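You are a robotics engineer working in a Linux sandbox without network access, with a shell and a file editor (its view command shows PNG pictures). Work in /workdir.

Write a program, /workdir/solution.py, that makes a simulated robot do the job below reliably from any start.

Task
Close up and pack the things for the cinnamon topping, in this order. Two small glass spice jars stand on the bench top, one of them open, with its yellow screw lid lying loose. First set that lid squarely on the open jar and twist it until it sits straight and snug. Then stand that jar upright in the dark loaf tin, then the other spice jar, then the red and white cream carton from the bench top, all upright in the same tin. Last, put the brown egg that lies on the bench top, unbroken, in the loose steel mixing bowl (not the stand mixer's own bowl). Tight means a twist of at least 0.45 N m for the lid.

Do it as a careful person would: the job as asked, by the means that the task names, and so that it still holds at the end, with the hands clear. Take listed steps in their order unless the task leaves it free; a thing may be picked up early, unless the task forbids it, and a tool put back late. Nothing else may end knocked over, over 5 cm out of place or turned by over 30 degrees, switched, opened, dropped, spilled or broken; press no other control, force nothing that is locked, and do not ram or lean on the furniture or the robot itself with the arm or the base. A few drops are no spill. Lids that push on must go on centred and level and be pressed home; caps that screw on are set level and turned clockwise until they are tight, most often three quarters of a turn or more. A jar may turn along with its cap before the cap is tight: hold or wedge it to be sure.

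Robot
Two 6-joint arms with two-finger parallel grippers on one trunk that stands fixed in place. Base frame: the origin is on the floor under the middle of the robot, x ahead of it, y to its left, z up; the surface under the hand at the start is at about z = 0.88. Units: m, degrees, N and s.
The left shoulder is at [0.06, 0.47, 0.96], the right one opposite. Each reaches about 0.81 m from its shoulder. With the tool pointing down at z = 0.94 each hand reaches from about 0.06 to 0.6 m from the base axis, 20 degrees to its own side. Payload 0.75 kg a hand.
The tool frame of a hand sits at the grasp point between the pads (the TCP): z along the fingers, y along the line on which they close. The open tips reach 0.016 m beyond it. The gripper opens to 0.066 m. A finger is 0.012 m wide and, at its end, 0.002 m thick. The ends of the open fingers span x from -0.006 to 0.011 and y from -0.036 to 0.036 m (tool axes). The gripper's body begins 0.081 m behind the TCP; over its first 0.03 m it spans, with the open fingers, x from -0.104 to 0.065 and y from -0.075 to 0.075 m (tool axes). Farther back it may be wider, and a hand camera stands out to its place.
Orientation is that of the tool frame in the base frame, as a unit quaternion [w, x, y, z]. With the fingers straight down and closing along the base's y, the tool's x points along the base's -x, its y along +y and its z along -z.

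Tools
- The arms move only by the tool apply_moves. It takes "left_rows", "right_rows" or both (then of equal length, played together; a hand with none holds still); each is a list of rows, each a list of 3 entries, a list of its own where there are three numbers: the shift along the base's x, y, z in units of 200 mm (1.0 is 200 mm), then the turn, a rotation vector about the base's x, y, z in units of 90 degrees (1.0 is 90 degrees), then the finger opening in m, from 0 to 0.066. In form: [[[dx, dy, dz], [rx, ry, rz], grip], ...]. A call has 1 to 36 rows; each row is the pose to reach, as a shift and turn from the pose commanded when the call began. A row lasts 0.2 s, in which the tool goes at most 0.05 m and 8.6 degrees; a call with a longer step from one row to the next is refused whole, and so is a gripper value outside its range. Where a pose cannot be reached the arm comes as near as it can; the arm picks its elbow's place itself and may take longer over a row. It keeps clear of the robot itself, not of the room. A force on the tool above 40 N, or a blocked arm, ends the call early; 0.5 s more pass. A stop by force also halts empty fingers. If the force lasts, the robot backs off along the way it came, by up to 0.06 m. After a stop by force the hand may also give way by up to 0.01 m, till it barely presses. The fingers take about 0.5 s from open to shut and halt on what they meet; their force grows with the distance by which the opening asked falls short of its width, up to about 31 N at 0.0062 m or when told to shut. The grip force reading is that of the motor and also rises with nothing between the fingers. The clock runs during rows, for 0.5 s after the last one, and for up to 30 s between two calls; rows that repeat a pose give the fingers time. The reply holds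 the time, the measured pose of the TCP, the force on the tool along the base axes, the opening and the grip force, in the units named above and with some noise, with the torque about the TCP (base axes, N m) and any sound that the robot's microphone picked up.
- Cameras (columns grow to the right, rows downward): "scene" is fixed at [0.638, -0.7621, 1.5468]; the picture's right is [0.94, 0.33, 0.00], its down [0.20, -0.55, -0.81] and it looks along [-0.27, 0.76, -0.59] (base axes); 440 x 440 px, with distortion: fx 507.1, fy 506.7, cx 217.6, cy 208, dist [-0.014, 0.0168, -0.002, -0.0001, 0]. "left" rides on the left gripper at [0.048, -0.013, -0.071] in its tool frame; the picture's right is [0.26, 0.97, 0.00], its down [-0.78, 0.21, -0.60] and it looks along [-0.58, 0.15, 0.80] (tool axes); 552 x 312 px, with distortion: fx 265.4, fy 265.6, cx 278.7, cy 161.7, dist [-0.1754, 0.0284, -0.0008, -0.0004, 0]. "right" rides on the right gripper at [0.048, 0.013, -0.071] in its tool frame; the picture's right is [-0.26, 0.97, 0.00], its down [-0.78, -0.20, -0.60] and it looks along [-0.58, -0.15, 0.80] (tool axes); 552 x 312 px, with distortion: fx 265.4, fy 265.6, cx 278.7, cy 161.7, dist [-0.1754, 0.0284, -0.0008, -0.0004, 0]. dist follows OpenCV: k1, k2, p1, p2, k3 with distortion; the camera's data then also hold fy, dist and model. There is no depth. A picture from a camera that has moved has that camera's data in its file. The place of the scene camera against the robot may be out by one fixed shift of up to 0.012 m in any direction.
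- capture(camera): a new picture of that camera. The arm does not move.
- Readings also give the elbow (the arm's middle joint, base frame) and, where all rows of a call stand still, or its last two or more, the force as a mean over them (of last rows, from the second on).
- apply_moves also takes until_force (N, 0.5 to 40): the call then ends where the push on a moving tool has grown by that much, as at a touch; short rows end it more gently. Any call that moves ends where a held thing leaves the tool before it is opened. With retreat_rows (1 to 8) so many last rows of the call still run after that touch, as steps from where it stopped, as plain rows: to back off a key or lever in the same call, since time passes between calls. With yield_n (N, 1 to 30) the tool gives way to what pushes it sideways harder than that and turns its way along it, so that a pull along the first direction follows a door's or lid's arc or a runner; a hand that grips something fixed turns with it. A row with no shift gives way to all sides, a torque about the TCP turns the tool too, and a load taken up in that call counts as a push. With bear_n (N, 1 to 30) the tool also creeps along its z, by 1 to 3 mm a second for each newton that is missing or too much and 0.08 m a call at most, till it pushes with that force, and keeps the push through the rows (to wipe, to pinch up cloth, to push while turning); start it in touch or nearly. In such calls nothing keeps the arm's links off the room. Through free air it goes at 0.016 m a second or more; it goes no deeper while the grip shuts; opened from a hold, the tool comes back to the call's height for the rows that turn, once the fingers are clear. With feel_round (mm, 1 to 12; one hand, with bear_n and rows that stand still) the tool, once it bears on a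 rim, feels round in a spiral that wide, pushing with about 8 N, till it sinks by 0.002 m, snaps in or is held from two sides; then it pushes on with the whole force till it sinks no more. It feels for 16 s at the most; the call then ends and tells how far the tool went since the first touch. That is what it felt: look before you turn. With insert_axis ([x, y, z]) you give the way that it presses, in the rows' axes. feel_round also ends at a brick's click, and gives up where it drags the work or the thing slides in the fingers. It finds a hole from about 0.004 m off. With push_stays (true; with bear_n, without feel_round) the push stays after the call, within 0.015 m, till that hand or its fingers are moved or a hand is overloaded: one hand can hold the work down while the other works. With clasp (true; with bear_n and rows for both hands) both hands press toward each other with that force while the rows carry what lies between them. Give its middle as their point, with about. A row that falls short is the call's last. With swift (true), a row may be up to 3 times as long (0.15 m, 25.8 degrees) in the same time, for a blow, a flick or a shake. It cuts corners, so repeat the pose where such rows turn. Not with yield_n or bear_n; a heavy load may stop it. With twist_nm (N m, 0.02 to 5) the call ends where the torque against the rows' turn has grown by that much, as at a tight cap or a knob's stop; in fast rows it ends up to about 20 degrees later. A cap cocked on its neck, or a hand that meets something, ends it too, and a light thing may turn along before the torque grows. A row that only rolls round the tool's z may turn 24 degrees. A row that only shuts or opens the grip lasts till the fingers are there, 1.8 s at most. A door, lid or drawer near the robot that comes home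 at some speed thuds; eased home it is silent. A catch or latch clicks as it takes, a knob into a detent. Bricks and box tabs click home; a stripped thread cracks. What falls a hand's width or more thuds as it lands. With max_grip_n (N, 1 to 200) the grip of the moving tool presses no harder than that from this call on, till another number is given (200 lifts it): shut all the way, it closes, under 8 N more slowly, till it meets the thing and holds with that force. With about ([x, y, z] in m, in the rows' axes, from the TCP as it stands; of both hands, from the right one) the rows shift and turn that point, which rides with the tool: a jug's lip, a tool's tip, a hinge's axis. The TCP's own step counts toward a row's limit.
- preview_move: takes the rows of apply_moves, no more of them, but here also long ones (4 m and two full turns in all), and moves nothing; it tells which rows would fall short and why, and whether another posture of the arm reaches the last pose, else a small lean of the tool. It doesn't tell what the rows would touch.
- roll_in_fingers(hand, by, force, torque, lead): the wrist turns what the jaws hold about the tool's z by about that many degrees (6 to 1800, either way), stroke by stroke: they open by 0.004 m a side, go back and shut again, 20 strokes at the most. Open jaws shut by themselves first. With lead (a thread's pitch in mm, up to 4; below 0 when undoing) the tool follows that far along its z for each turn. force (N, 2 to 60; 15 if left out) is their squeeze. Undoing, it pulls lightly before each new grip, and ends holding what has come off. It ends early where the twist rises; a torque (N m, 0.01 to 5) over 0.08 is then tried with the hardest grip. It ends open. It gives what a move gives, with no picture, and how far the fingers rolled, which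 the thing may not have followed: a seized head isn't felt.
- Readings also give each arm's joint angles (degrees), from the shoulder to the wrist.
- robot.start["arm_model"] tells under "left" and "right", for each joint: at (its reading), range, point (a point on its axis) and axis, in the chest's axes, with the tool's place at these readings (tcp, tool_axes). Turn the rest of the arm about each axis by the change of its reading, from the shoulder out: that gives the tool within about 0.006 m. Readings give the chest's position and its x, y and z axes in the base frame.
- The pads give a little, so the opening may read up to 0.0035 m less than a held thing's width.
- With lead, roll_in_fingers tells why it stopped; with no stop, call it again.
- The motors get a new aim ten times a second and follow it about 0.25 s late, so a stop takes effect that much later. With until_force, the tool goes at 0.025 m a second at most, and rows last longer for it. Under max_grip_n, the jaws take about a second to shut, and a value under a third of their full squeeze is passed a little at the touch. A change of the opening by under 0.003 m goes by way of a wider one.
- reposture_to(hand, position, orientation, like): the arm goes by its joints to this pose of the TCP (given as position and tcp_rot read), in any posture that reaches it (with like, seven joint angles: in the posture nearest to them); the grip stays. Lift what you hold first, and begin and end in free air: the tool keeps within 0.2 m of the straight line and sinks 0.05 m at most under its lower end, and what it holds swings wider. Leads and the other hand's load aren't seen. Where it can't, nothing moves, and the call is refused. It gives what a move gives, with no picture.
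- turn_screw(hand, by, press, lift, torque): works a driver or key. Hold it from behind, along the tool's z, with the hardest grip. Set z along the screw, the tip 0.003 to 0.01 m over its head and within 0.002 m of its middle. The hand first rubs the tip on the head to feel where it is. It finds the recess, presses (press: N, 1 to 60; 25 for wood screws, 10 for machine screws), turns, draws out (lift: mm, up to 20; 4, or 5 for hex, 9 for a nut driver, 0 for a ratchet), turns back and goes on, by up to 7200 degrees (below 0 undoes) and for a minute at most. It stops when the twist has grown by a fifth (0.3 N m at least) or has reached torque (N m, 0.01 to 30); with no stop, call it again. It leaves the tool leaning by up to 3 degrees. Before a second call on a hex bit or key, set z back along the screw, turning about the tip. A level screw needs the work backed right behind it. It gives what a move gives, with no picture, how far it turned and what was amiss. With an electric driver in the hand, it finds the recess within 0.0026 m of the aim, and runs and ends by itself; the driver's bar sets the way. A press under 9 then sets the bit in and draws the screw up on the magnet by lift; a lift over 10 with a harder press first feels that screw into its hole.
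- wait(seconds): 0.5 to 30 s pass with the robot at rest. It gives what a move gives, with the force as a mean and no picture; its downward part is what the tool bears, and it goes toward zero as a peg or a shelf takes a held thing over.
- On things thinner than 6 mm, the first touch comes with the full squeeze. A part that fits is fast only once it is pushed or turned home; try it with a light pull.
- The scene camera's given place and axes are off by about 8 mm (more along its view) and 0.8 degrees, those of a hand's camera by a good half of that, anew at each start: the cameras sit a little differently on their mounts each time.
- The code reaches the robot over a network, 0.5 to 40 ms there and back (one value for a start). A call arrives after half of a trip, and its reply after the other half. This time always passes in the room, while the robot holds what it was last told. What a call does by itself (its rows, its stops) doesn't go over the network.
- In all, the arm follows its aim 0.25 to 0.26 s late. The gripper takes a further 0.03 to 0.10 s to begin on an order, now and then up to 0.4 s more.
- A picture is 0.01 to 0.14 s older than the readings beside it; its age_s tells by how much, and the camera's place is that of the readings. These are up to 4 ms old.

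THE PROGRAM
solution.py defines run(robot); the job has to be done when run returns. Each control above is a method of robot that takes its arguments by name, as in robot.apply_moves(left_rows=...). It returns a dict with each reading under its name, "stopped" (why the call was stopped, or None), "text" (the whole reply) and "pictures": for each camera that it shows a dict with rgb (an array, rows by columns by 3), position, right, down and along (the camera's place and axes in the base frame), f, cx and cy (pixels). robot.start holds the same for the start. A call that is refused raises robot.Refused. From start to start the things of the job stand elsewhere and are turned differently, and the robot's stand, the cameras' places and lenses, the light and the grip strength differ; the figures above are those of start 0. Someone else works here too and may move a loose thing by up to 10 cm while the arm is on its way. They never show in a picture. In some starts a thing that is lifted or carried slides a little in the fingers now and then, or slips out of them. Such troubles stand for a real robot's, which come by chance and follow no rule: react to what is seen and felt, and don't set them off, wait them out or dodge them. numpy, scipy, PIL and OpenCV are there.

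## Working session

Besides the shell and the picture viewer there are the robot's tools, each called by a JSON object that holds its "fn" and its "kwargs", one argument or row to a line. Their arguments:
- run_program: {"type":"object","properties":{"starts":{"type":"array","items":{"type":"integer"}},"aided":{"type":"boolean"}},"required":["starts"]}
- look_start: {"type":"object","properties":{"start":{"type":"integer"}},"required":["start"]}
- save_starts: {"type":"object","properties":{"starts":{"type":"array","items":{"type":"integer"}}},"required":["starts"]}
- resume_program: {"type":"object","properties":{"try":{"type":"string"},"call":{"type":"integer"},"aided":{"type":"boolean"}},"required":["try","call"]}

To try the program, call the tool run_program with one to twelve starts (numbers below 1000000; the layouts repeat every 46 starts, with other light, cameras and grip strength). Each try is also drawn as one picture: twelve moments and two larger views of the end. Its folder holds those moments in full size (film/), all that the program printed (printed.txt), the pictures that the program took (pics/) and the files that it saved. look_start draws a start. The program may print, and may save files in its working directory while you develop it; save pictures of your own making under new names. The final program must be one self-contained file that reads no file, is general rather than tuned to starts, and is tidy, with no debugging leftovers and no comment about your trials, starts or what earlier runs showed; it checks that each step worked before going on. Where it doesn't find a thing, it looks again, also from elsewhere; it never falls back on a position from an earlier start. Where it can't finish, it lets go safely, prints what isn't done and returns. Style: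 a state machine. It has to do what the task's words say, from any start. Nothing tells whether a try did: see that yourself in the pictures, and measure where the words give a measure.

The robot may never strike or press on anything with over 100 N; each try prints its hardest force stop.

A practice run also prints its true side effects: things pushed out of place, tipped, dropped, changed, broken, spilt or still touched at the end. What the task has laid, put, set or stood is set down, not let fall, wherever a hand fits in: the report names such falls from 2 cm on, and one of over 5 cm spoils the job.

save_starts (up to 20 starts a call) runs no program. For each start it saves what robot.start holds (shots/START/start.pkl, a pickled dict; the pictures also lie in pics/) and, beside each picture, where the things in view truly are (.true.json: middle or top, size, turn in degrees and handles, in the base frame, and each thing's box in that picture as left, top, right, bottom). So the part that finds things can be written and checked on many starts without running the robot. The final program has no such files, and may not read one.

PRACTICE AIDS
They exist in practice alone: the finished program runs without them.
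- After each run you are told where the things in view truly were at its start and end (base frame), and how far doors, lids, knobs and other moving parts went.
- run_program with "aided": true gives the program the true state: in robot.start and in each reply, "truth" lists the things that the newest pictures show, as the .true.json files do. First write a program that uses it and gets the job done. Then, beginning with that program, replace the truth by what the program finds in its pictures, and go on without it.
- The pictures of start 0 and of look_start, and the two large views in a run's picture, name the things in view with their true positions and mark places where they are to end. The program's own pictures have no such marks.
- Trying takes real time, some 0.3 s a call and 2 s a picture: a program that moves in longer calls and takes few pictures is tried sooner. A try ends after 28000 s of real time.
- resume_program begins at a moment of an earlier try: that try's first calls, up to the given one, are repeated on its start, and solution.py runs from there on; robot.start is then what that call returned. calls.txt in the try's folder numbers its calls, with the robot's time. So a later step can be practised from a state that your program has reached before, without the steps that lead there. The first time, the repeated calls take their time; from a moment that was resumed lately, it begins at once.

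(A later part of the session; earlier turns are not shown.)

```bash
cd /workdir && ls && wc -l src/*.py solution.py && cat dev/b.sh && cat src/p8_job.py
```

```text
a.png
dev
m1.png
m2.png
pics
runs
shots
solution.py
src
start0
   290 src/p1_base.py
    71 src/p2_calib.py
   106 src/p3_shapes.py
   194 src/p4_vision.py
   136 src/p5_hand.py
   381 src/p6_plan.py
   158 src/p7_scout.py
   433 src/p8_job.py
  1888 solution.py
  3657 total
#!/bin/bash
# b.sh: build the program with recorder and spy;  b.sh final: without
cd /workdir
if [ "$1" = final ]; then cat src/p[1-9]*.py > solution.py; else cat src/p[1-9]*.py dev/rec.py dev/spy.py $1 > solution.py; fi
python3 -c "import solution" && python3 -m pyflakes solution.py 2>/dev/null | head


# ---------------------------------------------------------------------------------------------
# The job as a state machine: each state returns the next one
# ---------------------------------------------------------------------------------------------

Errand = collections.namedtuple("Errand", "name goals destination")


class Job(Scout):
    PATIENCE = 20
    # Torque readings, which hold about 0.08 N m of the wrist's own friction, and degrees of turn.
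    SNUG, ENOUGH, TIGHT, FIRM = 0.4, 0.53, 0.58, 0.68
    LEAST_TURN, MOST_TURN = 100, 800

    def __init__(self, robot):
        super().__init__(robot)
        self.refusal = robot.Refused
        self.holder, self.turner = self.hands
        self.overview, self.surveyed, self.bowl_home = [], False, None
        self.turned, self.tight = None, False
        self.errand = self.transfer = self.hand = None
        self.attempts = collections.Counter()

    def run(self):
        state = self.survey
        while state:
            try:
                state = state()
            except (Setback, self.refusal) as trouble:
                print(f"Setback in {state.__name__}: {trouble}")
                self.attempts["recovery"] += 1
                state = self.recover if self.attempts["recovery"] <= self.PATIENCE else self.give_up
        print("Not done: " + "; ".join(self.steps_left()) if self.steps_left() else "The job is done.")

    def is_in(self, name, vessel):
        return name in self.things and vessel in self.things and self.things[vessel].holds(self.things[name])

    def packed(self, name):
        return self.is_in(name, "tin") and self.things[name].upright()

    def steps_left(self):
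        return ([] if self.tight else ["screw the lid on tight"]) + [
            f"stand the {name} in the tin" for name in TIN_SLOTS if not self.packed(name)
        ] + ([] if self.is_in("egg", "bowl") else ["put the egg in the bowl"])

    # ----- States: looking and deciding -----

    def survey(self):
        """Calibrate the arms, then find the bench and everything on it."""
        views = self.overview = self.overview + self.tour()
        if calibrate([hand.arm for hand in self.hands], views) < 150:
            raise Setback("too little is seen to calibrate the arms")
        self.things.clear()
        for name in SHAPES:
            self.find(name, views, nearby=False)
        missing = [name for name in SHAPES if name not in self.things]
        if missing:
            raise Setback("not seen: " + ", ".join(missing))
        self.room.bench = np.median([thing.foot() for thing in self.things.values()])
        self.things.update({name: self.room.resting(name) for name in self.things})
        self.room.edge, self.surveyed = Plan(views, self.room.bench).front_edge(), True
        return self.choose

    def review(self):
        """Stand back and see how things stand after a step."""
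        views = [self.look(self.hand)]
        for hand in sorted(self.hands, key=lambda hand: -hand.pose()[2, 3]):
            self.park(hand, self.things[self.errand.name].middle())
        self.track(views + [self.look(hand) for hand in self.hands], self.errand.name)
        return self.choose

    def choose(self):
        """Take up the first step that is still open."""
        if not self.tight:
            return self.choose_capping()
        for name in TIN_SLOTS:
            if not self.packed(name):
                return self.begin(Errand(name, lambda: tin_goals(self.room, name), "tin"))
        if not self.is_in("egg", "bowl"):
            return self.choose_egg()
        if self.bowl_home is not None and norm(self.things["bowl"].pose[:3, 3] - self.bowl_home) > 0.04:
            return self.begin(Errand("bowl", self.bowl_back_goals, None))
        return None

    def choose_capping(self):
        """From when the lid is seen on the neck, it and the jar count as one thing."""
        jar = self.things["open jar"]
        if self.turned is not None and "lid" in self.things and self.room.lid_on_jar():
            jar.shape = LIDDED_JAR
            del self.things["lid"]
        if not jar.upright() or capping_costs(self.room, self.holder, self.turner, jar.pose[None, :3, 3])[0] > 14:
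            return self.begin(Errand("open jar", lambda: capping_goals(self.room, self.holder, self.turner), None))
        return self.begin(Errand("lid", self.neck_goals, "open jar")) if "lid" in self.things else self.hold_jar

    def choose_egg(self):
        bowl = self.things["bowl"]
        if plan_egg_release(self.room, self.turner, 0.006 * UP, bowl)[2] < 8 or self.attempts["bowl"] > 3:
            return self.begin(Errand("egg", None, "bowl"))
        if self.bowl_home is None:
            self.bowl_home = bowl.pose[:3, 3].copy()
        return self.begin(Errand("bowl", self.bowl_near_goals, None))

    def begin(self, errand):
        """Plan how to pick a thing so that it can be brought to its goal."""
        self.errand = errand
        self.attempts[errand.name] += 1
        if self.attempts[errand.name] > 8:
            return self.give_up
        if errand.goals:
            self.transfer = plan_transfer(self.room, self.hands, errand.name, *errand.goals())
        else:
            costs = pick_costs(self.room, self.turner, errand.name)
            self.transfer = Transfer(costs.min(), self.turner, GRIPS[EGG].poses[costs.argmin()])
        if not self.transfer or np.isinf(self.transfer.cost):
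            self.errand = self.aside(errand.name)
            self.transfer = plan_transfer(self.room, self.hands, errand.name, *self.errand.goals())
        if not self.transfer:
            raise Setback(f"there is no way to move the {errand.name}")
        self.hand, self.attempts["carry"] = self.transfer.hand, 0
        return self.find_neck if self.errand.destination == "open jar" else self.pick

    def aside(self, name):
        return Errand(name, lambda: bench_goals(self.room, self.hands, name), None)

    def neck_goals(self):
        return standing_goals(self.room, "lid", [self.room.seat()[:3, 3]], [0.0], skip=["open jar"])

    def bowl_near_goals(self):
        place, shoulder = self.things["bowl"].pose[:3, 3], self.turner.arm.shoulder
        places = np.array([place + step * toward(bearing(shoulder - place) + side)
                           for step in np.arange(0.015, 0.18, 0.01) for side in (-25, 0, 25)])
        too_far = np.maximum(norm((places - shoulder)[:, :2]) - 0.625, 0.0)
        return bowl_goals(self.room, places, 400 * too_far + 40 * norm(places - place))

    def bowl_back_goals(self):
        place = self.things["bowl"].pose[:3, 3]
        left_over = np.array([0.0, 0.01, 0.02, 0.03])
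        return bowl_goals(self.room, self.bowl_home + left_over[:, None] * unit(place - self.bowl_home), 100 * left_over)

    # ----- States: moving a thing -----

    def close_on(self, hand, name, tool, grip, stand_off):
        """Go in along the fingers to a grasp and shut them."""
        hand.settle(backed(tool, stand_off), 0.003)
        if not hand.approach(tool, tool[:3, 2], 0.0015):
            hand.move(backed(tool, stand_off))
            raise Setback(f"the fingers met something on the way to the {name}")
        hand.set_grip(0.0, max_grip_n=grip.force)
        thing, tool = self.things[name], hand.pose()
        if not grip.fits(hand.width()):
            hand.set_grip(grip.before)
            hand.move(backed(tool, stand_off))
            raise Setback(f"the fingers missed the {name}")
        if not thing.shape.hollow:
            thing.pose = shifted(thing.pose, tool[:3, 1] * ((tool[:3, 3] - thing.middle()) @ tool[:3, 1]))
        hand.load, hand.grasp = name, np.linalg.inv(thing.pose) @ tool

    def find_neck(self):
        """Measure the jar from where its lid is to be put on, as the lid will hide the neck then."""
        hand, planned = self.hand, self.things["open jar"].middle()
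        hand.grip = GRIPS[LID].before
        self.swing(hand, shifted(self.transfer.goal @ self.transfer.grasp, 0.025 * UP))
        if not self.sight("open jar", [self.look(hand)]):
            self.search("open jar")
        return self.pick if norm(self.things["open jar"].middle() - planned) < 0.012 else self.choose

    def pick(self):
        hand, name, grasp = self.hand, self.errand.name, self.transfer.grasp
        grip, planned = GRIPS[self.things[name].shape], self.things[name].middle()
        hand.grip = grip.before
        self.park(self.other(hand), self.things[self.errand.destination or name].middle())
        self.swing(hand, backed(self.things[name].pose @ grasp, grip.stand_off))
        if not self.sight(name, [self.look(hand)]):
            self.search(name)
            return self.choose
        if norm(self.things[name].middle() - planned) > 0.012:
            return self.choose
        self.close_on(hand, name, self.things[name].pose @ grasp, grip, grip.stand_off)
        if name == "bowl":
            return self.slide
        hand.aloft = True
        hand.move(self.transfer.way[0] if self.transfer.way else shifted(hand.pose(), 0.015 * UP), step=0.015)
        return self.carry if self.errand.goals else self.carry_egg

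    def check_load(self):
        hand = self.hand
        if not GRIPS[self.things[hand.load].shape].fits(hand.width()):
            raise Setback(f"the {hand.load} has left the fingers")
        own, destination = self.look(hand), self.errand.destination
        self.track_load(hand, [own])
        over = destination and norm((self.things[destination].middle() - hand.pose()[:3, 3])[:2]) < 0.1
        self.track([own, self.look(self.other(hand))], destination if over else None)

    def carry(self):
        """Bring the held thing over its goal, which is planned anew from each look."""
        hand = self.hand
        for _ in range(5):
            self.check_load()
            self.transfer = plan_transfer(self.room, [hand], hand.load, *self.errand.goals(), hand.grasp)
            if not self.transfer:
                raise Setback(f"there is no way to bring the {hand.load} to its place")
            shift, rotation = difference(self.transfer.way[-1], hand.pose())
            if norm(shift) < 0.015 and norm(rotation) < 0.3:
                return self.set_down
            hand.move(*self.transfer.way, step=0.02)
        raise Setback(f"the {hand.load} does not come to rest over its place")

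    def lower(self, end):
        """Lower the held thing to about this pose, until it is borne. Returns whether the way was free."""
        hand = self.hand
        if not hand.approach(shifted(end, 0.018 * UP), -UP, 0.001 if hand.load == "lid" else 0.002):
            return False
        for depth in np.arange(0.003, 0.02, 0.005):
            level = hand.pose()[2, 3]
            hand.move(shifted(end, -depth * UP), step=0.006, free=False)
            if hand.pose()[2, 3] > max(level - 0.003, end[2, 3] - depth + 0.004):
                break
        return True

    def let_go(self, hand):
        """Take the load off the arm and open the fingers just clear of the thing."""
        hand.relax()
        hand.aloft = False
        if hand.load:
            self.things[hand.load].pose, hand.load = hand.pose() @ np.linalg.inv(hand.grasp), None
        hand.set_grip(np.clip(hand.width() + 0.014, hand.grip, OPEN), max_grip_n=200.0)

    def withdraw(self, hand):
        """Take the open fingers off the thing: upward as far as the arm reaches, or back if they lie level."""
        tool = hand.pose()
        goals = [shifted(tool, 0.075 * UP), backed(shifted(tool, 0.045 * UP), 0.035), backed(tool, HOLD_BACK)]
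        for goal in goals if tool[2, 2] < -0.3 else goals[::-1]:
            if hand.joint_path([goal]) is not None:
                hand.move(goal, step=0.015)
                break

    def set_down(self):
        hand, name, above = self.hand, self.errand.name, self.transfer.way[-1]
        hand.settle(above, 0.003)
        if not self.lower(self.transfer.goal @ hand.grasp):
            hand.move(above)
            raise Setback(f"the {name} met something on the way down")
        if self.errand.destination == "open jar" and hand.pose()[2, 3] > (self.transfer.goal @ hand.grasp)[2, 3] + 0.005:
            hand.move(above)
            raise Setback("the lid does not go down on the neck")
        self.let_go(hand)
        self.things[name].pose = self.transfer.goal
        if self.errand.destination == "open jar":
            self.turned = 0.0
        self.withdraw(hand)
        return self.review

    def slide(self):
        """Slide the bowl along the bench by its rim."""
        hand = self.hand
        end = at_level(self.transfer.goal @ hand.grasp, hand.pose()[2, 3])
        hand.move(end, step=0.008)
        shift = difference(self.transfer.goal, self.things["bowl"].pose)[0]
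        for name in self.room.within("bowl")[1:]:
            self.things[name].pose = shifted(self.things[name].pose, shift)
        self.let_go(hand)
        self.things["bowl"].pose = self.transfer.goal
        hand.move(backed(hand.pose(), 0.05), step=0.015)
        return self.review

    def carry_egg(self):
        """Bring the egg over the bowl, look again, and put it on the bottom."""
        hand = self.hand
        for _ in range(2):
            self.check_load()
            egg_in_tool = apply(np.linalg.inv(hand.grasp), EGG.middle)
            end, drop, cost = plan_egg_release(self.room, hand, egg_in_tool, self.things["bowl"])
            if np.isinf(cost):
                raise Setback("the bowl is out of reach")
            self.swing(hand, hand.arm.forward(hand.arm.postures(end)[0] + 0.2 * RISE))
        above, level = hand.pose()[2, 3], end[2, 3]
        hand.dip(level + 0.015)
        if hand.pose()[2, 3] > level + 0.028:
            hand.dip(above)
            raise Setback("the hand met the bowl")
        hand.dip(level - 0.004 - drop, free=False)
        self.let_go(hand)
        self.things["egg"].pose = make_pose(self.things["bowl"].pose[:3, 3] + FLOOR * UP)
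        hand.dip(above)
        return self.review

    # ----- States: screwing the lid on -----

    def hold_jar(self):
        """Grip the jar from the side, so that it cannot turn with its lid."""
        hand = self.hand = self.holder
        self.errand = Errand("open jar", None, None)
        self.attempts["hold"] += 1
        if self.attempts["hold"] > 6:
            return self.give_up
        hand.grip, jar = OPEN, self.things["open jar"].pose
        tool = hold_options(self.room, hand, jar[None, :3, 3])[0][0]
        self.swing(hand, backed(tool, HOLD_BACK))
        if not self.sight("open jar", [self.look(hand)]):
            raise Setback("the jar is not where it was")
        tool = shifted(tool, difference(self.things["open jar"].pose, jar)[0])
        self.close_on(hand, "open jar", tool, JAR_GRIP, HOLD_BACK)
        hand.relax()
        return self.tighten

    def torque(self):
        return self.readings[self.turner.name + "_wrist_torque"][2]

    def spin(self, degrees, step, **options):
        """Turn the last joint of the turning hand; clockwise from above is positive."""
        hand, angles = self.turner, np.linspace(0.0, np.radians(degrees), int(abs(degrees) / step) + 1)[1:]
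        return hand.play([hand.aim + [0.0, 0.0, 0.0, 0.0, 0.0, angle] for angle in angles], **options)

    def twist(self):
        """Turn the gripped lid as far as the wrist goes. Returns whether it came to sit snug."""
        while self.turner.read_angles()[5] < np.radians(110):
            before = self.turner.read_angles()[5]
            stopped = self.spin(45, 3, twist_nm=self.SNUG)
            self.turned += np.degrees(self.turner.read_angles()[5] - before)
            if "torque" in (stopped or "") or self.torque() > self.SNUG:
                return True
            if stopped:
                raise Setback(f"the twist was stopped: {stopped}")
        return False

    def firm_up(self):
        """Turn on in small steps until the lid is firm or the jar turns along. Returns the highest torque."""
        peak = 0.0
        for _ in range(10):
            self.spin(2.5, 2.5)
            peak = max(peak, self.torque())
            if peak > self.FIRM:
                break
        return peak

    def grip_lid(self):
        """Grip the lid from above, with the wrist wound back, and press it lightly on the neck."""
        hand, grip = self.turner, GRIPS[LID]
        hand.grip = grip.before
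        axes = np.array([tool_axes(heading, 0) for heading in AROUND])
        tools = make_pose(self.room.seat()[:3, 3] + LID_HOLD * UP, axes)
        first = np.abs(hand.arm.postures(tools)[0][:, 5] + np.radians(145)).argmin()
        self.swing(hand, backed(tools[first], 0.04))
        if not self.sight("open jar", [self.look(hand)]):
            raise Setback("the lid is not seen on the jar")
        self.close_on(hand, "open jar", make_pose(self.room.seat()[:3, 3] + LID_HOLD * UP, axes[first]), grip, 0.04)
        hand.move(shifted(hand.pose(), -0.008 * UP), free=False)

    def tighten(self):
        """One stroke on the lid. A lid that binds at once is cocked; one that never binds is off the thread."""
        self.grip_lid()
        snug = self.twist()
        if snug and self.turned < self.LEAST_TURN:
            self.spin(-self.turned, 3)
        elif snug:
            self.attempts["firm up"] += 1
            self.tight = self.firm_up() > (self.TIGHT if self.attempts["firm up"] < 3 else self.ENOUGH)
        jar, self.turner.load = self.things["open jar"], None
        jar.pose[:2, 3], jar.shape = self.turner.pose()[:2, 3], JAR if self.tight else LIDDED_JAR
        self.holder.grasp = np.linalg.inv(jar.pose) @ self.holder.pose()
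        self.let_go(self.turner)
        self.withdraw(self.turner)
        if self.tight:
            return self.release_jar
        if self.attempts["firm up"] > 4:
            return self.give_up
        if self.turned < self.LEAST_TURN or (self.turned > self.MOST_TURN and not snug):
            self.turned = None
            raise Setback("the lid does not run on its thread")
        return self.tighten

    def release_jar(self):
        """Leave the jar standing well on the bench."""
        hand, jar = self.holder, self.things["open jar"]
        self.park(self.turner)
        inward = np.array([self.room.edge + 0.036 - jar.pose[0, 3], 0.0, 0.0])
        free = self.room.gaps(shifted(jar.pose, inward), JAR.skin, ["open jar"], False).min() > 0.01
        if inward[0] > 0.005 and free and hand.joint_path([shifted(hand.pose(), inward)]) is not None:
            hand.move(shifted(hand.pose(), inward), step=0.005)
        hand.grip = OPEN
        self.let_go(hand)
        self.withdraw(hand)
        return self.review

    # ----- States: after a setback -----

    def carrying(self, hand):
        return hand.aloft and GRIPS[self.things[hand.load].shape].fits(hand.width())

    def put_down(self, hand):
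        """Lower what the hand carries until something bears it."""
        while self.carrying(hand):
            level = hand.pose()[2, 3]
            hand.move(shifted(hand.pose(), -0.015 * UP), step=0.006, free=False)
            hand.aloft = hand.pose()[2, 3] < level - 0.004

    def get_clear(self, hand):
        name = hand.load
        if not hand.grip:
            self.let_go(hand)
        if name:
            self.things[name] = self.room.resting(name)
        if hand.pose()[2, 3] < self.room.bench + 0.2:
            self.withdraw(hand)

    def recover(self):
        """Go on with a thing that is still held, or put it aside; else get clear and look again."""
        if not self.surveyed:
            return self.survey if self.tours < 3 else self.give_up
        if self.carrying(self.hand):
            self.attempts["carry"] += 1
            if self.attempts["carry"] > 2:
                self.errand = self.aside(self.hand.load)
            if self.attempts["carry"] < 6:
                return self.carry if self.errand.goals else self.carry_egg
            self.put_down(self.hand)
        for hand in (self.turner, self.holder):
            self.get_clear(hand)
        if self.things["open jar"].shape is LIDDED_JAR:
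            self.things["open jar"].shape, self.things["lid"] = OPEN_JAR, Thing(LID, self.room.seat())
        return self.review

    def give_up(self):
        """Put down what is held and take the hands away."""
        for hand in (self.turner, self.holder):
            for step in (self.put_down, self.get_clear, self.park):
                with contextlib.suppress(Setback, self.refusal):
                    step(hand)


def run(robot):
    Job(robot).run()
```

```bash
cd /workdir && cat src/p5_hand.py src/p6_plan.py
```

```text
# ---------------------------------------------------------------------------------------------
# Moving a hand
# ---------------------------------------------------------------------------------------------

# To raise an arm, the elbow goes a little with the shoulder: their friction, if opposed, reads as a large force.
RISE = np.array([0.0, -1.0, -0.05, 0.0, 0.0, 0.0])


class Setback(Exception):
    """A step did not work as planned."""


class Hand:
    """One arm. Its soft joints sag under their own weight and stick within a dead band of their
    command, so every command leads the wanted angles by just that much."""

    COMPLIANCE = np.radians([0.0, 3.3, 1.55, 0.0, 0.0, 0.0])
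    FRICTION = np.radians([0.14, 0.42, 0.2, 0.1, 0.15, 0.12])

    def __init__(self, robot, name, readings):
        self.robot, self.name, self.readings = robot, name, readings
        self.arm = Arm(name, robot.start)
        self.grip, self.load, self.grasp, self.aloft = OPEN, None, None, False
        self.aim = self.read_angles() - self.give(self.read_angles())[0]

    def read_angles(self):
        return np.radians(self.readings[self.name + "_joint angles"])[Arm.JOINTS]

    def angles(self):
        return self.arm.inverse(self.pose(), self.read_angles(), strict=False)

    def pose(self):
        return self.arm.correction(self.read_angles()) @ read_tool(self.readings, self.name)

    def width(self):
        return self.readings[self.name + "_width"]

    def look(self):
        picture = self.robot.capture(camera=self.name)["pictures"][self.name]
        return View(picture, self.arm, self.read_angles(), self.width())

    def give(self, angles):
        """The sag and the dead band of each joint."""
        tool, axes, points = self.arm.chain(angles)
        weight_centre = 0.21 * points[2] + 0.36 * points[4] + 0.43 * apply(tool, [0.0, 0.0, -0.1])
        sag = self.COMPLIANCE * (axes * np.cross(UP, weight_centre - points)).sum(1)
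        return sag, self.FRICTION + 0.52 * np.abs(sag)

    def play(self, aims, **options):
        """Command these joint angles one after another. Returns why the hand stopped, if it did."""
        poses = [self.arm.forward(self.aim)]
        for aim in aims:
            poses += between(poses[-1], self.arm.forward(aim), 0.045, 8.0)
        for first in range(0, len(poses) - 1, 36):
            steps = [difference(pose, poses[first]) for pose in poses[first + 1:first + 37]]
            rows = [[list(shift / 0.2), list(rotation / (np.pi / 2)), self.grip] for shift, rotation in steps]
            self.readings.update(self.robot.apply_moves(**{self.name + "_rows": rows}, **options))
            if self.readings["stopped"]:
                self.aim = self.read_angles()
                return self.readings["stopped"]
        self.aim = aims[-1]
        return None

    def follow(self, path, free=True, **options):
        """Run along a path of true joint angles that begins at the present ones."""
        path = path - self.arm.errors[:6]
        sag, band = self.give(path[0])
        lead, aims = np.clip((self.aim - path[0] + sag) / band, -1, 1), []
        for before, angles in zip(path, path[1:]):
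            sag, band = self.give(angles)
            lead = np.clip(lead + (angles - before) / np.radians(0.05), -1, 1)
            aims.append(angles - sag + band * lead)
        stop = self.play(aims + aims[-1:] * 2, **options)
        if free and not stop:
            self.aim = self.aim + self.angles() - self.arm.errors[:6] - path[-1]
        return stop

    def relax(self):
        """Take the command back to where the arm stands, so that it pushes on nothing."""
        angles = self.angles() - self.arm.errors[:6]
        self.play([angles - self.give(angles)[0]])

    def joint_path(self, goals, step=0.03, step_degrees=6.0, start=None):
        """Joint angles along straight lines through the goals; None if the arm cannot follow them."""
        path = [self.angles() if start is None else start]
        pose = self.arm.forward(path[0])
        for goal in goals:
            for pose in between(pose, goal, step, step_degrees):
                angles = self.arm.inverse(pose, path[-1])
                if angles is None or np.abs(angles - path[-1])[3:].max() > 0.7:
                    return None
                path.append(angles)

    def move(self, *goals, step=0.03, step_degrees=6.0, **options):
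        path = self.joint_path(goals, step, step_degrees)
        if path is None:
            raise Setback(f"the {self.name} arm cannot reach a pose")
        self.run(path, **options)

    def run(self, path, **options):
        if self.follow(path, **options):
            raise Setback(f"the {self.name} arm was stopped: {self.readings['stopped']}")

    def dip(self, level, **options):
        """Bring the tool to a level by an arc about the shoulder, which works even at full stretch."""
        angles, arm = self.angles(), self.pose()[:3, 3] - self.arm.shoulder
        rise = level - self.pose()[2, 3]
        self.run(np.linspace(angles, angles + rise / norm(arm[:2]) * RISE, int(abs(rise) / 0.012) + 3), **options)

    def settle(self, goal, tolerance, tries=2):
        """Correct the pose until it is within the tolerance."""
        for _ in range(tries):
            shift, rotation = difference(goal, self.pose())
            if norm(shift) < tolerance and norm(rotation) < 10 * tolerance:
                break
            self.move(goal)

    def approach(self, goal, way, tolerance):
        """Go along a way to a pose, the last bit by itself, and settle there. Returns whether the way was free."""
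        def still_to_go():
            return difference(goal, self.pose())[0] @ way

        if still_to_go() > 0.025:
            self.move(shifted(goal, -0.012 * way), step=0.012)
        for limit in (0.025, 0.008, 0.006, 0.006):
            if still_to_go() > limit:
                return False
            self.settle(goal, tolerance, 1)
        return True

    def set_grip(self, opening, **options):
        self.grip = opening
        return self.play([self.aim] * 2, **options)


# ---------------------------------------------------------------------------------------------
# Room for the hand
# ---------------------------------------------------------------------------------------------

def finger_spheres(opening):
    """The fingers as rows of (x, y, z, radius) in the tool frame."""
    spheres = []
    for z in (0.013, 0.004, -0.006, -0.018, -0.032, -0.048, -0.068):
        radius, low, high = (np.interp(-z, [-0.016, 0.045, 0.085], values) for values in
                             ([0.002, 0.010, 0.016], [-0.006, -0.019, -0.030], [0.008, 0.026, 0.026]))
        spheres += [(x, side * (opening / 2 + radius), z, radius)
                    for x in (low + radius, high - radius) for side in (-1, 1)]
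    return np.array(spheres)


BODY_SPHERES = np.array([(x, y, -0.095, 0.015) for x in (-0.011, 0.011) for y in np.linspace(-0.061, 0.061, 6)]
                        + [(x, y, -0.104, 0.015) for x in (-0.04, -0.066, -0.092) for y in (-0.012, 0.012)]
                        + [(0.052, y, -0.075, 0.016) for y in (-0.012, 0.012)]
                        + [(0.04, 0.0, -0.105, 0.026), (-0.09, 0.0, -0.135, 0.032)]
                        + [(0.0, 0.0, z, 0.042) for z in (-0.135, -0.175, -0.215)])


def gripper_spheres(opening):
    return np.concatenate([finger_spheres(opening), BODY_SPHERES])


def carried(poses, spheres):
    """The centres of the spheres at each of the poses."""
    return spheres[:, :3] @ np.swapaxes(poses[..., :3, :3], -1, -2) + poses[..., None, :3, 3]


def arm_body(arm, angles):
    """The spheres of the open hand and of the forearm, in the base frame."""
    tool, _, points = arm.chain(angles)
    spheres = gripper_spheres(OPEN)
    return np.r_[np.c_[carried(tool, spheres), spheres[:, 3]], np.c_[np.linspace(points[2], points[4], 7), [0.04] * 7]]


def penalty(gap, wanted):
    return np.where(gap < 0.002, np.inf, 10 * ramp(gap, wanted, 0.0) ** 3)


def strain(arm, tools):
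    """The cost of holding the tool at each of the poses, and the joint angles there."""
    angles, spare = arm.postures(tools)
    leeway, bend = np.degrees(arm.leeway(angles)), np.degrees(angles[..., 4])
    cost = (3 * ramp(spare, 0.11, 0.005) ** 2 + 2 * ramp(leeway, 15, 0) ** 2 + 2 * ramp(bend, 28, 10) ** 2
            + 0.2 * (angles[..., 3] / 1.6) ** 2 + 0.2 * (angles[..., 5] / 1.6) ** 2)
    return np.where((spare > 0.008) & (leeway > 2) & (bend > 10), cost, np.inf), angles


class Room:
    """What is known of the bench and of the things on it."""

    LEDGE = 0.045

    def __init__(self):
        self.things, self.bench, self.edge = {}, BENCH, 0.25

    def others(self, *names):
        return [thing for name, thing in self.things.items() if name not in names]

    def within(self, name):
        """The names of a thing and of what is in it."""
        return [name] + [other for other, thing in self.things.items() if self.things[name].holds(thing)]

    def seat(self):
        """The pose of a lid that sits loose on the open jar."""
        return self.things["open jar"].pose @ make_pose(SEAT * UP)

    def lid_on_jar(self):
        return norm(difference(self.seat(), self.things["lid"].pose)[0]) < 0.02

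    def resting(self, name):
        """A thing at the height at which it rests on the bench, in a vessel or on the jar."""
        thing = self.things[name]
        level = FLOOR * any(other.holds(thing) for other in self.others(name))
        if name == "lid" and self.lid_on_jar():
            level = SEAT
        return Thing(thing.shape, shifted(thing.pose, (self.bench + level - thing.foot()) * UP), thing.score)

    def above_bench(self, points):
        """How far points are from the bench, and from the robot's ledge that lies before and below it."""
        height = points[..., 2] - self.bench
        beside = np.hypot(np.maximum(self.edge - points[..., 0], 0.0), np.maximum(height, 0.0))
        return np.minimum(np.where(beside > 0, beside, height), height + self.LEDGE)

    def gaps(self, poses, spheres, skip=(), bench=True):
        """For each obstacle, how near the spheres come to it at each of the poses."""
        centres = carried(poses, spheres)
        distances = [thing.distance(centres) for thing in self.others(*skip)]
        distances.append(self.above_bench(centres) if bench else np.ones(centres.shape[:-1]))
        return np.array([(distance - spheres[:, 3]).min(-1) for distance in distances])

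    def crowding(self, pose_sets, spheres, skip=(), bench=True, wanted=0.02):
        """The cost of nearness to obstacles, for each series of poses that runs through the sets."""
        return penalty(np.min([self.gaps(poses, spheres, skip, bench) for poses in pose_sets], 0), wanted).sum(0)

    def exposure(self, tools):
        """The cost of taking the hand's body low over the bench, or far back, where other gear stands."""
        centres = carried(tools, BODY_SPHERES)
        low = (centres[..., 2] - BODY_SPHERES[:, 3]).min(-1) - self.bench
        back = (centres[..., 0] + BODY_SPHERES[:, 3]).max(-1) - np.maximum(self.edge + 0.26, tools[..., 0, 3] + 0.04)
        return 2 * ramp(low, 0.05, 0.02) + 3 * ramp(back, 0.0, 0.08)


# ---------------------------------------------------------------------------------------------
# Planning grasps and ways
# ---------------------------------------------------------------------------------------------

class Grip:
    """The ways to hold a thing, each a tool pose in its frame with a cost, and the fingers' settings."""

    def __init__(self, options, width, widths, force=200.0, stand_off=0.075):
        self.poses, self.costs = (np.array(column) for column in zip(*options))
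        self.width, self.widths, self.force, self.stand_off = width, widths, force, stand_off
        self.before, self.after = min(width + 0.022, OPEN), min(width + 0.014, OPEN)

    def fits(self, width):
        return self.widths[0] <= width <= self.widths[1]


def side_grasps(heights, headings, leans):
    return [(make_pose(height * UP, tool_axes(heading, lean, roll)), 25 * (height - heights[0]) + (lean / 50) ** 2)
            for height in heights for heading in headings for lean in leans for roll in (0, 180)
            if lean or not roll]


def lying_jar_grasps():
    """From above, also off the jar's middle, so that a finger rolls it away from what it lies against."""
    return [(make_pose([-0.003, side, height], tool_axes(0, lean, roll)), 4 + 80 * abs(height - 0.05) + 400 * abs(side))
            for height in (0.025, 0.04, 0.055, 0.07, 0.09) for side in (-0.015, -0.008, 0.0, 0.008, 0.015)
            for lean in (75, 90, 105) for roll in (0, 180)]


def egg_grasps():
    return [(make_pose([-0.003, 0.0, 0.0255 - 0.00005 * lean], tool_axes(side + skew, lean, roll)),
             (skew / 22) ** 2 + (lean / 25) ** 2)
            for side in (0, 180) for skew in range(-60, 61, 10) for lean in (0, 12, 24, 36, 48) for roll in (0, 180)]


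def rim_grasps():
    return [(make_pose(0.089 * toward(place) + 0.088 * UP,
                       tool_axes(place + 180, slope, roll) @ turn([0.0, np.radians(lean), 0.0])),
             ((slope - 14) / 10) ** 2 + (lean / 35) ** 2)
            for place in AROUND for slope in (14, 20, 26) for roll in (-90, 90) for lean in range(-45, 46, 15)]


AROUND, LEANS = range(0, 360, 15), range(0, 91, 15)
FLOOR, SEAT = 0.004, 0.089
HOLD_HEIGHT, HOLD_BACK, LID_HOLD = 0.042, 0.06, 0.017
TIN_SLOTS = {"open jar": -0.072, "other jar": -0.006, "carton": 0.066}
JAR_GRIP = Grip(side_grasps((0.055, 0.068), AROUND, LEANS[:5]) + lying_jar_grasps(), 0.041, (0.026, 0.046))
GRIPS = {OPEN_JAR: JAR_GRIP, LIDDED_JAR: JAR_GRIP, JAR: JAR_GRIP,
         LID: Grip(side_grasps((0.022,), AROUND, (0,)), 0.0375, (0.03, 0.042), stand_off=0.06),
         CARTON: Grip(side_grasps((0.078, 0.092, 0.105), range(0, 360, 90), LEANS), 0.054, (0.046, 0.062)),
         EGG: Grip(egg_grasps(), 0.043, (0.032, 0.058), force=10.0, stand_off=0.07),
         BOWL: Grip(rim_grasps(), 0.008, (0.0, 0.02), force=12.0, stand_off=0.05)}


class Transfer:
    """A hand, its grasp in the thing's frame, the pose that the thing is to get, and the tool's way there."""

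    def __init__(self, cost, hand, grasp, goal=None, way=None):
        self.cost, self.hand, self.grasp, self.goal, self.way = cost, hand, grasp, goal, way


def at_level(pose, level):
    return shifted(pose, (level - pose[2, 3]) * UP)


def pick_costs(room, hand, name):
    """The cost of each way for the hand to pick the thing."""
    thing = room.things[name]
    grip = GRIPS[thing.shape]
    tools = thing.pose @ grip.poses
    costs = grip.costs + strain(hand.arm, tools)[0] + 0.3 * strain(hand.arm, backed(tools, grip.stand_off))[0]
    costs[tools[:, 2, 2] > -0.45] = np.inf
    near = np.isfinite(costs)
    way_in = [backed(tools[near], share * grip.stand_off) for share in (0.0, 0.3, 0.6, 1.0)]
    own_gap = (thing.distance(carried(way_in[0], BODY_SPHERES)) - BODY_SPHERES[:, 3]).min(-1)
    costs[near] += (room.crowding(way_in, gripper_spheres(grip.before), [name]) + penalty(own_gap, 0.02)
                    + room.exposure(way_in[0]))
    return costs


def place_costs(room, hand, name, tools):
    """The cost of letting go at each of the poses, many of which may be alike, and the joint angles there."""
    _, first, inverse = np.unique(np.round(tools, 4).reshape(len(tools), 16) + 0.0, True, True, axis=0)
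    tools = tools[first]
    costs, angles = strain(hand.arm, tools)
    costs += 0.5 * strain(hand.arm, shifted(tools, 0.02 * UP))[0]
    near = np.isfinite(costs)
    way_out = [shifted(tools[near], rise * UP) for rise in (0.0, 0.025)]
    spheres = gripper_spheres(GRIPS[room.things[name].shape].after)
    costs[near] += room.crowding(way_out, spheres, [name]) + room.exposure(way_out[0])
    return costs[inverse.ravel()], angles[inverse.ravel()]


def loaded_spheres(shape, grasp):
    """The gripper and the thing that it holds."""
    load = np.c_[apply(np.linalg.inv(grasp), shape.skin[:, :3]), shape.skin[:, 3]]
    return np.concatenate([gripper_spheres(GRIPS[shape].width), load])


def carrying_way(room, hand, name, grasp, start, end, angles):
    """The lowest way, straight or round a corner, from over the start to over the end; None if there is none."""
    shape = room.things[name].shape
    spheres = loaded_spheres(shape, grasp)
    middle = make_pose(end[:3, 3], turn(difference(end, start)[1] / 2) @ start[:3, :3])
    corners = [[], [shifted(middle, [start[0, 3] - end[0, 3], 0, 0])], [shifted(middle, [0, start[1, 3] - end[1, 3], 0])]]
    for rise in (0.0,) if shape.hollow else (0.016, 0.034, 0.06, 0.086, 0.1, 0.12, 0.155, 0.19):
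        level = max(start[2, 3], end[2, 3] + rise, start[2, 3] + rise - (room.things[name].foot() - room.bench))
        for corner in corners:
            way = [at_level(pose, level) for pose in (start, *corner, end)]
            across = np.array([pose for leg in zip(way, way[1:]) for pose in between(*leg, 0.015, 8.0)])
            if room.gaps(across, spheres, room.within(name), not shape.hollow).min() > 0.011:
                return way if hand.joint_path([*way, end], start=angles) is not None else None
    return None


def plan_transfer(room, hands, name, goals, goal_costs, grasp=None):
    """The cheapest way to get the thing to one of the goals, by any grasp or by the one it is held in."""
    thing, plans = room.things[name], []
    for hand in hands:
        grasps = GRIPS[thing.shape].poses if grasp is None else grasp[None]
        picks = pick_costs(room, hand, name) if grasp is None else np.zeros(1)
        used, aimed = np.nonzero(np.isfinite(picks[:, None] + goal_costs))
        if not len(used):
            continue
        starts, ends = thing.pose @ grasps[used], goals[aimed] @ grasps[used]
        before, (places, after) = hand.arm.postures(starts)[0], place_costs(room, hand, name, ends)
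        costs = (picks[used] + goal_costs[aimed] + places + 0.4 * (after - before)[:, 5] ** 2
                 + 8 * norm(ends[:, :3, 3] - starts[:, :3, 3]))
        tries = collections.Counter()
        for k in np.argsort(costs)[:np.isfinite(costs).sum()][:2000]:
            place = tuple(goals[aimed[k], :3, 3])
            if tries[place] < 8:
                way = carrying_way(room, hand, name, grasps[used[k]], starts[k], ends[k], before[k])
                tries[place] += 8 if way else 1
                if way:
                    cost = costs[k] + 40 * (way[-1][2, 3] - ends[k, 2, 3])
                    plans.append(Transfer(cost, hand, grasps[used[k]], goals[aimed[k]], way))
    return min(plans, key=lambda plan: plan.cost, default=None)


def standing_goals(room, name, places, costs, yaw=0.0, count=4, skip=()):
    """Upright poses of the thing, turned in every way, at the cheapest of the places where it has room."""
    skin = room.things[name].shape.skin
    goals = make_pose(np.asarray(places)[:, None], np.array([yawed(yaw + step) for step in AROUND]))
    costs = np.asarray(costs)[:, None] + room.crowding([goals], skin[skin[:, 2] > 0.012], [name, *skip], False)
    best = np.argsort(costs.min(1))[:count]
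    return goals[best].reshape(-1, 4, 4), costs[best].ravel()


def tin_goals(room, name):
    """Places in the tin. They are filled from the end that lies to the right and far from the robot."""
    tin = room.things["tin"].pose
    along = tin[:3, 0] * np.sign(tin[:3, 0] @ [-0.5, 1.0, 0.0])
    steps = np.arange(-0.078, 0.079, 0.006)
    costs = np.minimum(np.abs(steps - TIN_SLOTS[name]), 0.04) * 150
    return standing_goals(room, name, tin[:3, 3] + steps[:, None] * along + FLOOR * UP, costs, bearing(along))


def hold_options(room, holder, places):
    """For each place of the open jar, the cheapest level grasp from off the bench's edge, and its cost."""
    axes = np.array([tool_axes(heading, 90) for heading in range(-50, -9, 5)])
    tools = make_pose(places[:, None] + HOLD_HEIGHT * UP, axes)
    way_in = [backed(tools, distance) for distance in (0.0, 0.03, HOLD_BACK)]
    costs = (strain(holder.arm, tools.reshape(-1, 4, 4))[0].reshape(len(places), -1)
             + room.crowding(way_in, gripper_spheres(OPEN), ["open jar", "lid"]))
    return tools[np.arange(len(places)), costs.argmin(1)], costs.min(1)


def capping_costs(room, holder, turner, places):
    """How well the jar can be held and its lid be turned at each of the places."""
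    spare = turner.arm.postures(make_pose(places + 0.125 * UP, tool_axes(0, 0)))[1]
    return (hold_options(room, holder, places)[1] + np.where(spare > 0.01, 8 * ramp(spare, 0.1, 0.01) ** 2, np.inf)
            + 6 * ramp(places[:, 0] - room.edge, 0.04, 0.02))


def capping_goals(room, holder, turner):
    places = np.array([[room.edge + depth, y, room.bench] for depth in (0.036, 0.044) for y in np.arange(-0.3, 0.05, 0.015)])
    costs = capping_costs(room, holder, turner, places)
    if "lid" in room.things:
        costs += 6 * ramp(norm(places - room.things["lid"].pose[:3, 3]), 0.11, 0.05) ** 2
    return standing_goals(room, "open jar", places, costs, count=6)


def bench_goals(room, hands, name):
    """Free places on the front of the bench. A thing that cannot be stood there is laid down with its top
    toward a shoulder, since from there it can be picked and set upright."""
    thing = room.things[name]
    places = np.array([[room.edge + depth, y, room.bench]
                       for depth in (0.05, 0.08, 0.11) for y in np.arange(-0.39, 0.4, 0.03)])
    goals, costs = standing_goals(room, name, places, 5 * norm(places - thing.middle()), count=6)
    for hand, rest in itertools.product(hands, [] if thing.upright() else thing.shape.rests()[1:]):
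        ways = [hand.arm.shoulder - place for place in places]
        lying = np.array([make_pose(place, yawed(bearing(way))) @ rest for place, way in zip(places, ways)])
        extra = (25 + 5 * norm(places - thing.middle()) + 50 * np.maximum(norm(ways) - 0.4, 0.0)
                 + room.crowding([lying], thing.shape.skin, [name], False, 0.06) + 10 * (places[:, 0] < room.edge + 0.06))
        best = np.argsort(extra)[:4]
        goals, costs = np.r_[goals, lying[best]], np.r_[costs, extra[best]]
    return goals, costs


def bowl_goals(room, places, costs):
    """The bowl slid to those of the places where it has room."""
    bowl = room.things["bowl"]
    goals = make_pose(places, bowl.pose[:3, :3])
    return goals, costs + room.crowding([goals], bowl.shape.skin, room.within("bowl"), False)


def plan_egg_release(room, hand, egg_in_tool, bowl):
    """The cheapest tool pose at which the egg is at the bottom of the bowl, or nearly: (pose, drop, cost)."""
    heading = bearing(bowl.pose[:3, 3] - hand.arm.shoulder)
    axes = np.array([tool_axes(heading + side, lean, roll) for side in (-15, 0, 15) for lean in range(0, 49, 3)
                     for roll in (-165, -150, -20, 0, 20, 150, 165)])
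    spots = np.array([(nearer, drop) for nearer in (0.0, 0.008, 0.016) for drop in (0.0, 0.005, 0.01, 0.015, 0.03)])
    middles = bowl.pose[:3, 3] - spots[:, :1] * toward(heading) + (FLOOR + 0.0215 + spots[:, 1:]) * UP
    tools = make_pose(middles[:, None] - axes @ egg_in_tool, axes).reshape(-1, 4, 4)
    drops = np.repeat(spots[:, 1], len(axes))
    costs, angles = strain(hand.arm, tools)
    costs += (400 * drops + 20 * ramp(hand.arm.postures(tools)[1], 0.02, 0.008) ** 2
              + 0.15 * np.abs(angles[:, 5] - hand.angles()[5]))
    near, spheres = np.isfinite(costs), gripper_spheres(GRIPS[EGG].after)
    costs[near] += penalty((bowl.distance(carried(tools[near], spheres)) - spheres[:, 3]).min(-1), 0.012)
    best = costs.argmin()
    return tools[best], drops[best], costs[best]


def viewpoints(room, hand, target):
    """Up to three poses, from different sides, at which the hand's camera has a target in plain view."""
    poses, heading = [], bearing(target - hand.arm.shoulder)
    for side in (-45, 0, 45):
        tools = np.array([make_pose(at_level(make_pose(target), room.bench + 0.33)[:3, 3]
                                    - 0.3 * np.tan(np.radians(lean + 21)) * toward(heading + side),
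                                    tool_axes(heading + side, lean)) @ make_pose(-hand.arm.mount[:3, 3])
                          for lean in (-10, 0, 10, 20, 30)])
        costs = strain(hand.arm, tools)[0] + np.arange(5) * 0.5 + np.where(tools[:, 0, 3] < 0.17, np.inf, 0.0)
        if np.isfinite(costs.min()):
            poses.append(tools[costs.argmin()])
    return poses


def lookout(hand, target):
    """A pose, out of the way on the hand's own side, at which its camera faces a target."""
    side = np.sign(hand.arm.shoulder[1])
    place = np.array([0.27, side * 0.38, 1.17])
    heading = bearing(target - [0.12, side * 0.42, 0.0])
    lean = np.degrees(np.arctan2((target - place) @ toward(heading) + 0.07, place[2] + 0.05 - target[2])) - 21
    return make_pose(place, tool_axes(heading, np.clip(lean, 0.0, 45.0)))


def plan_swing(room, hand, goal, spheres, other_hand, skip=()):
    """A path of joint angles to a pose: the arm rises from its shoulder, swings across and sinks again."""
    def lifted(angles, height):
        while angles[1] > hand.arm.limits[1, 0] + 0.05:
            if (carried(hand.arm.forward(angles), spheres)[:, 2] - spheres[:, 3]).min() > room.bench + height:
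                break
            angles = angles + 0.02 * RISE
        return angles

    def leg(one, other):
        return np.linspace(one, other, int(np.abs((other - one) * [2, 2, 2, 1, 1, 1]).max() / 0.12) + 2)

    start, (end, spare) = hand.angles(), hand.arm.postures(goal)
    if spare < Arm.SLACK or hand.arm.leeway(end) < 0:
        return None
    other_body = arm_body(other_hand.arm, other_hand.angles())
    for height in (0.125, 0.16, 0.2, 0.25):
        across = leg(lifted(start, height), lifted(end, height))
        path = np.concatenate([leg(start, across[0]), across[1:], leg(across[-1], end)[1:]])
        gaps = room.gaps(np.array([hand.arm.forward(angles) for angles in across]), spheres, skip)
        bodies = np.array([arm_body(hand.arm, angles) for angles in path])
        apart = (norm(bodies[:, :, None, :3] - other_body[:, :3]) - bodies[:, :, 3:] - other_body[:, 3]).min((1, 2))
        if gaps.min() > 0.02 and gaps[-1].min() > 0.07 and apart.min() > min(0.02, apart[0] - 0.002):
            return path
    return None
```

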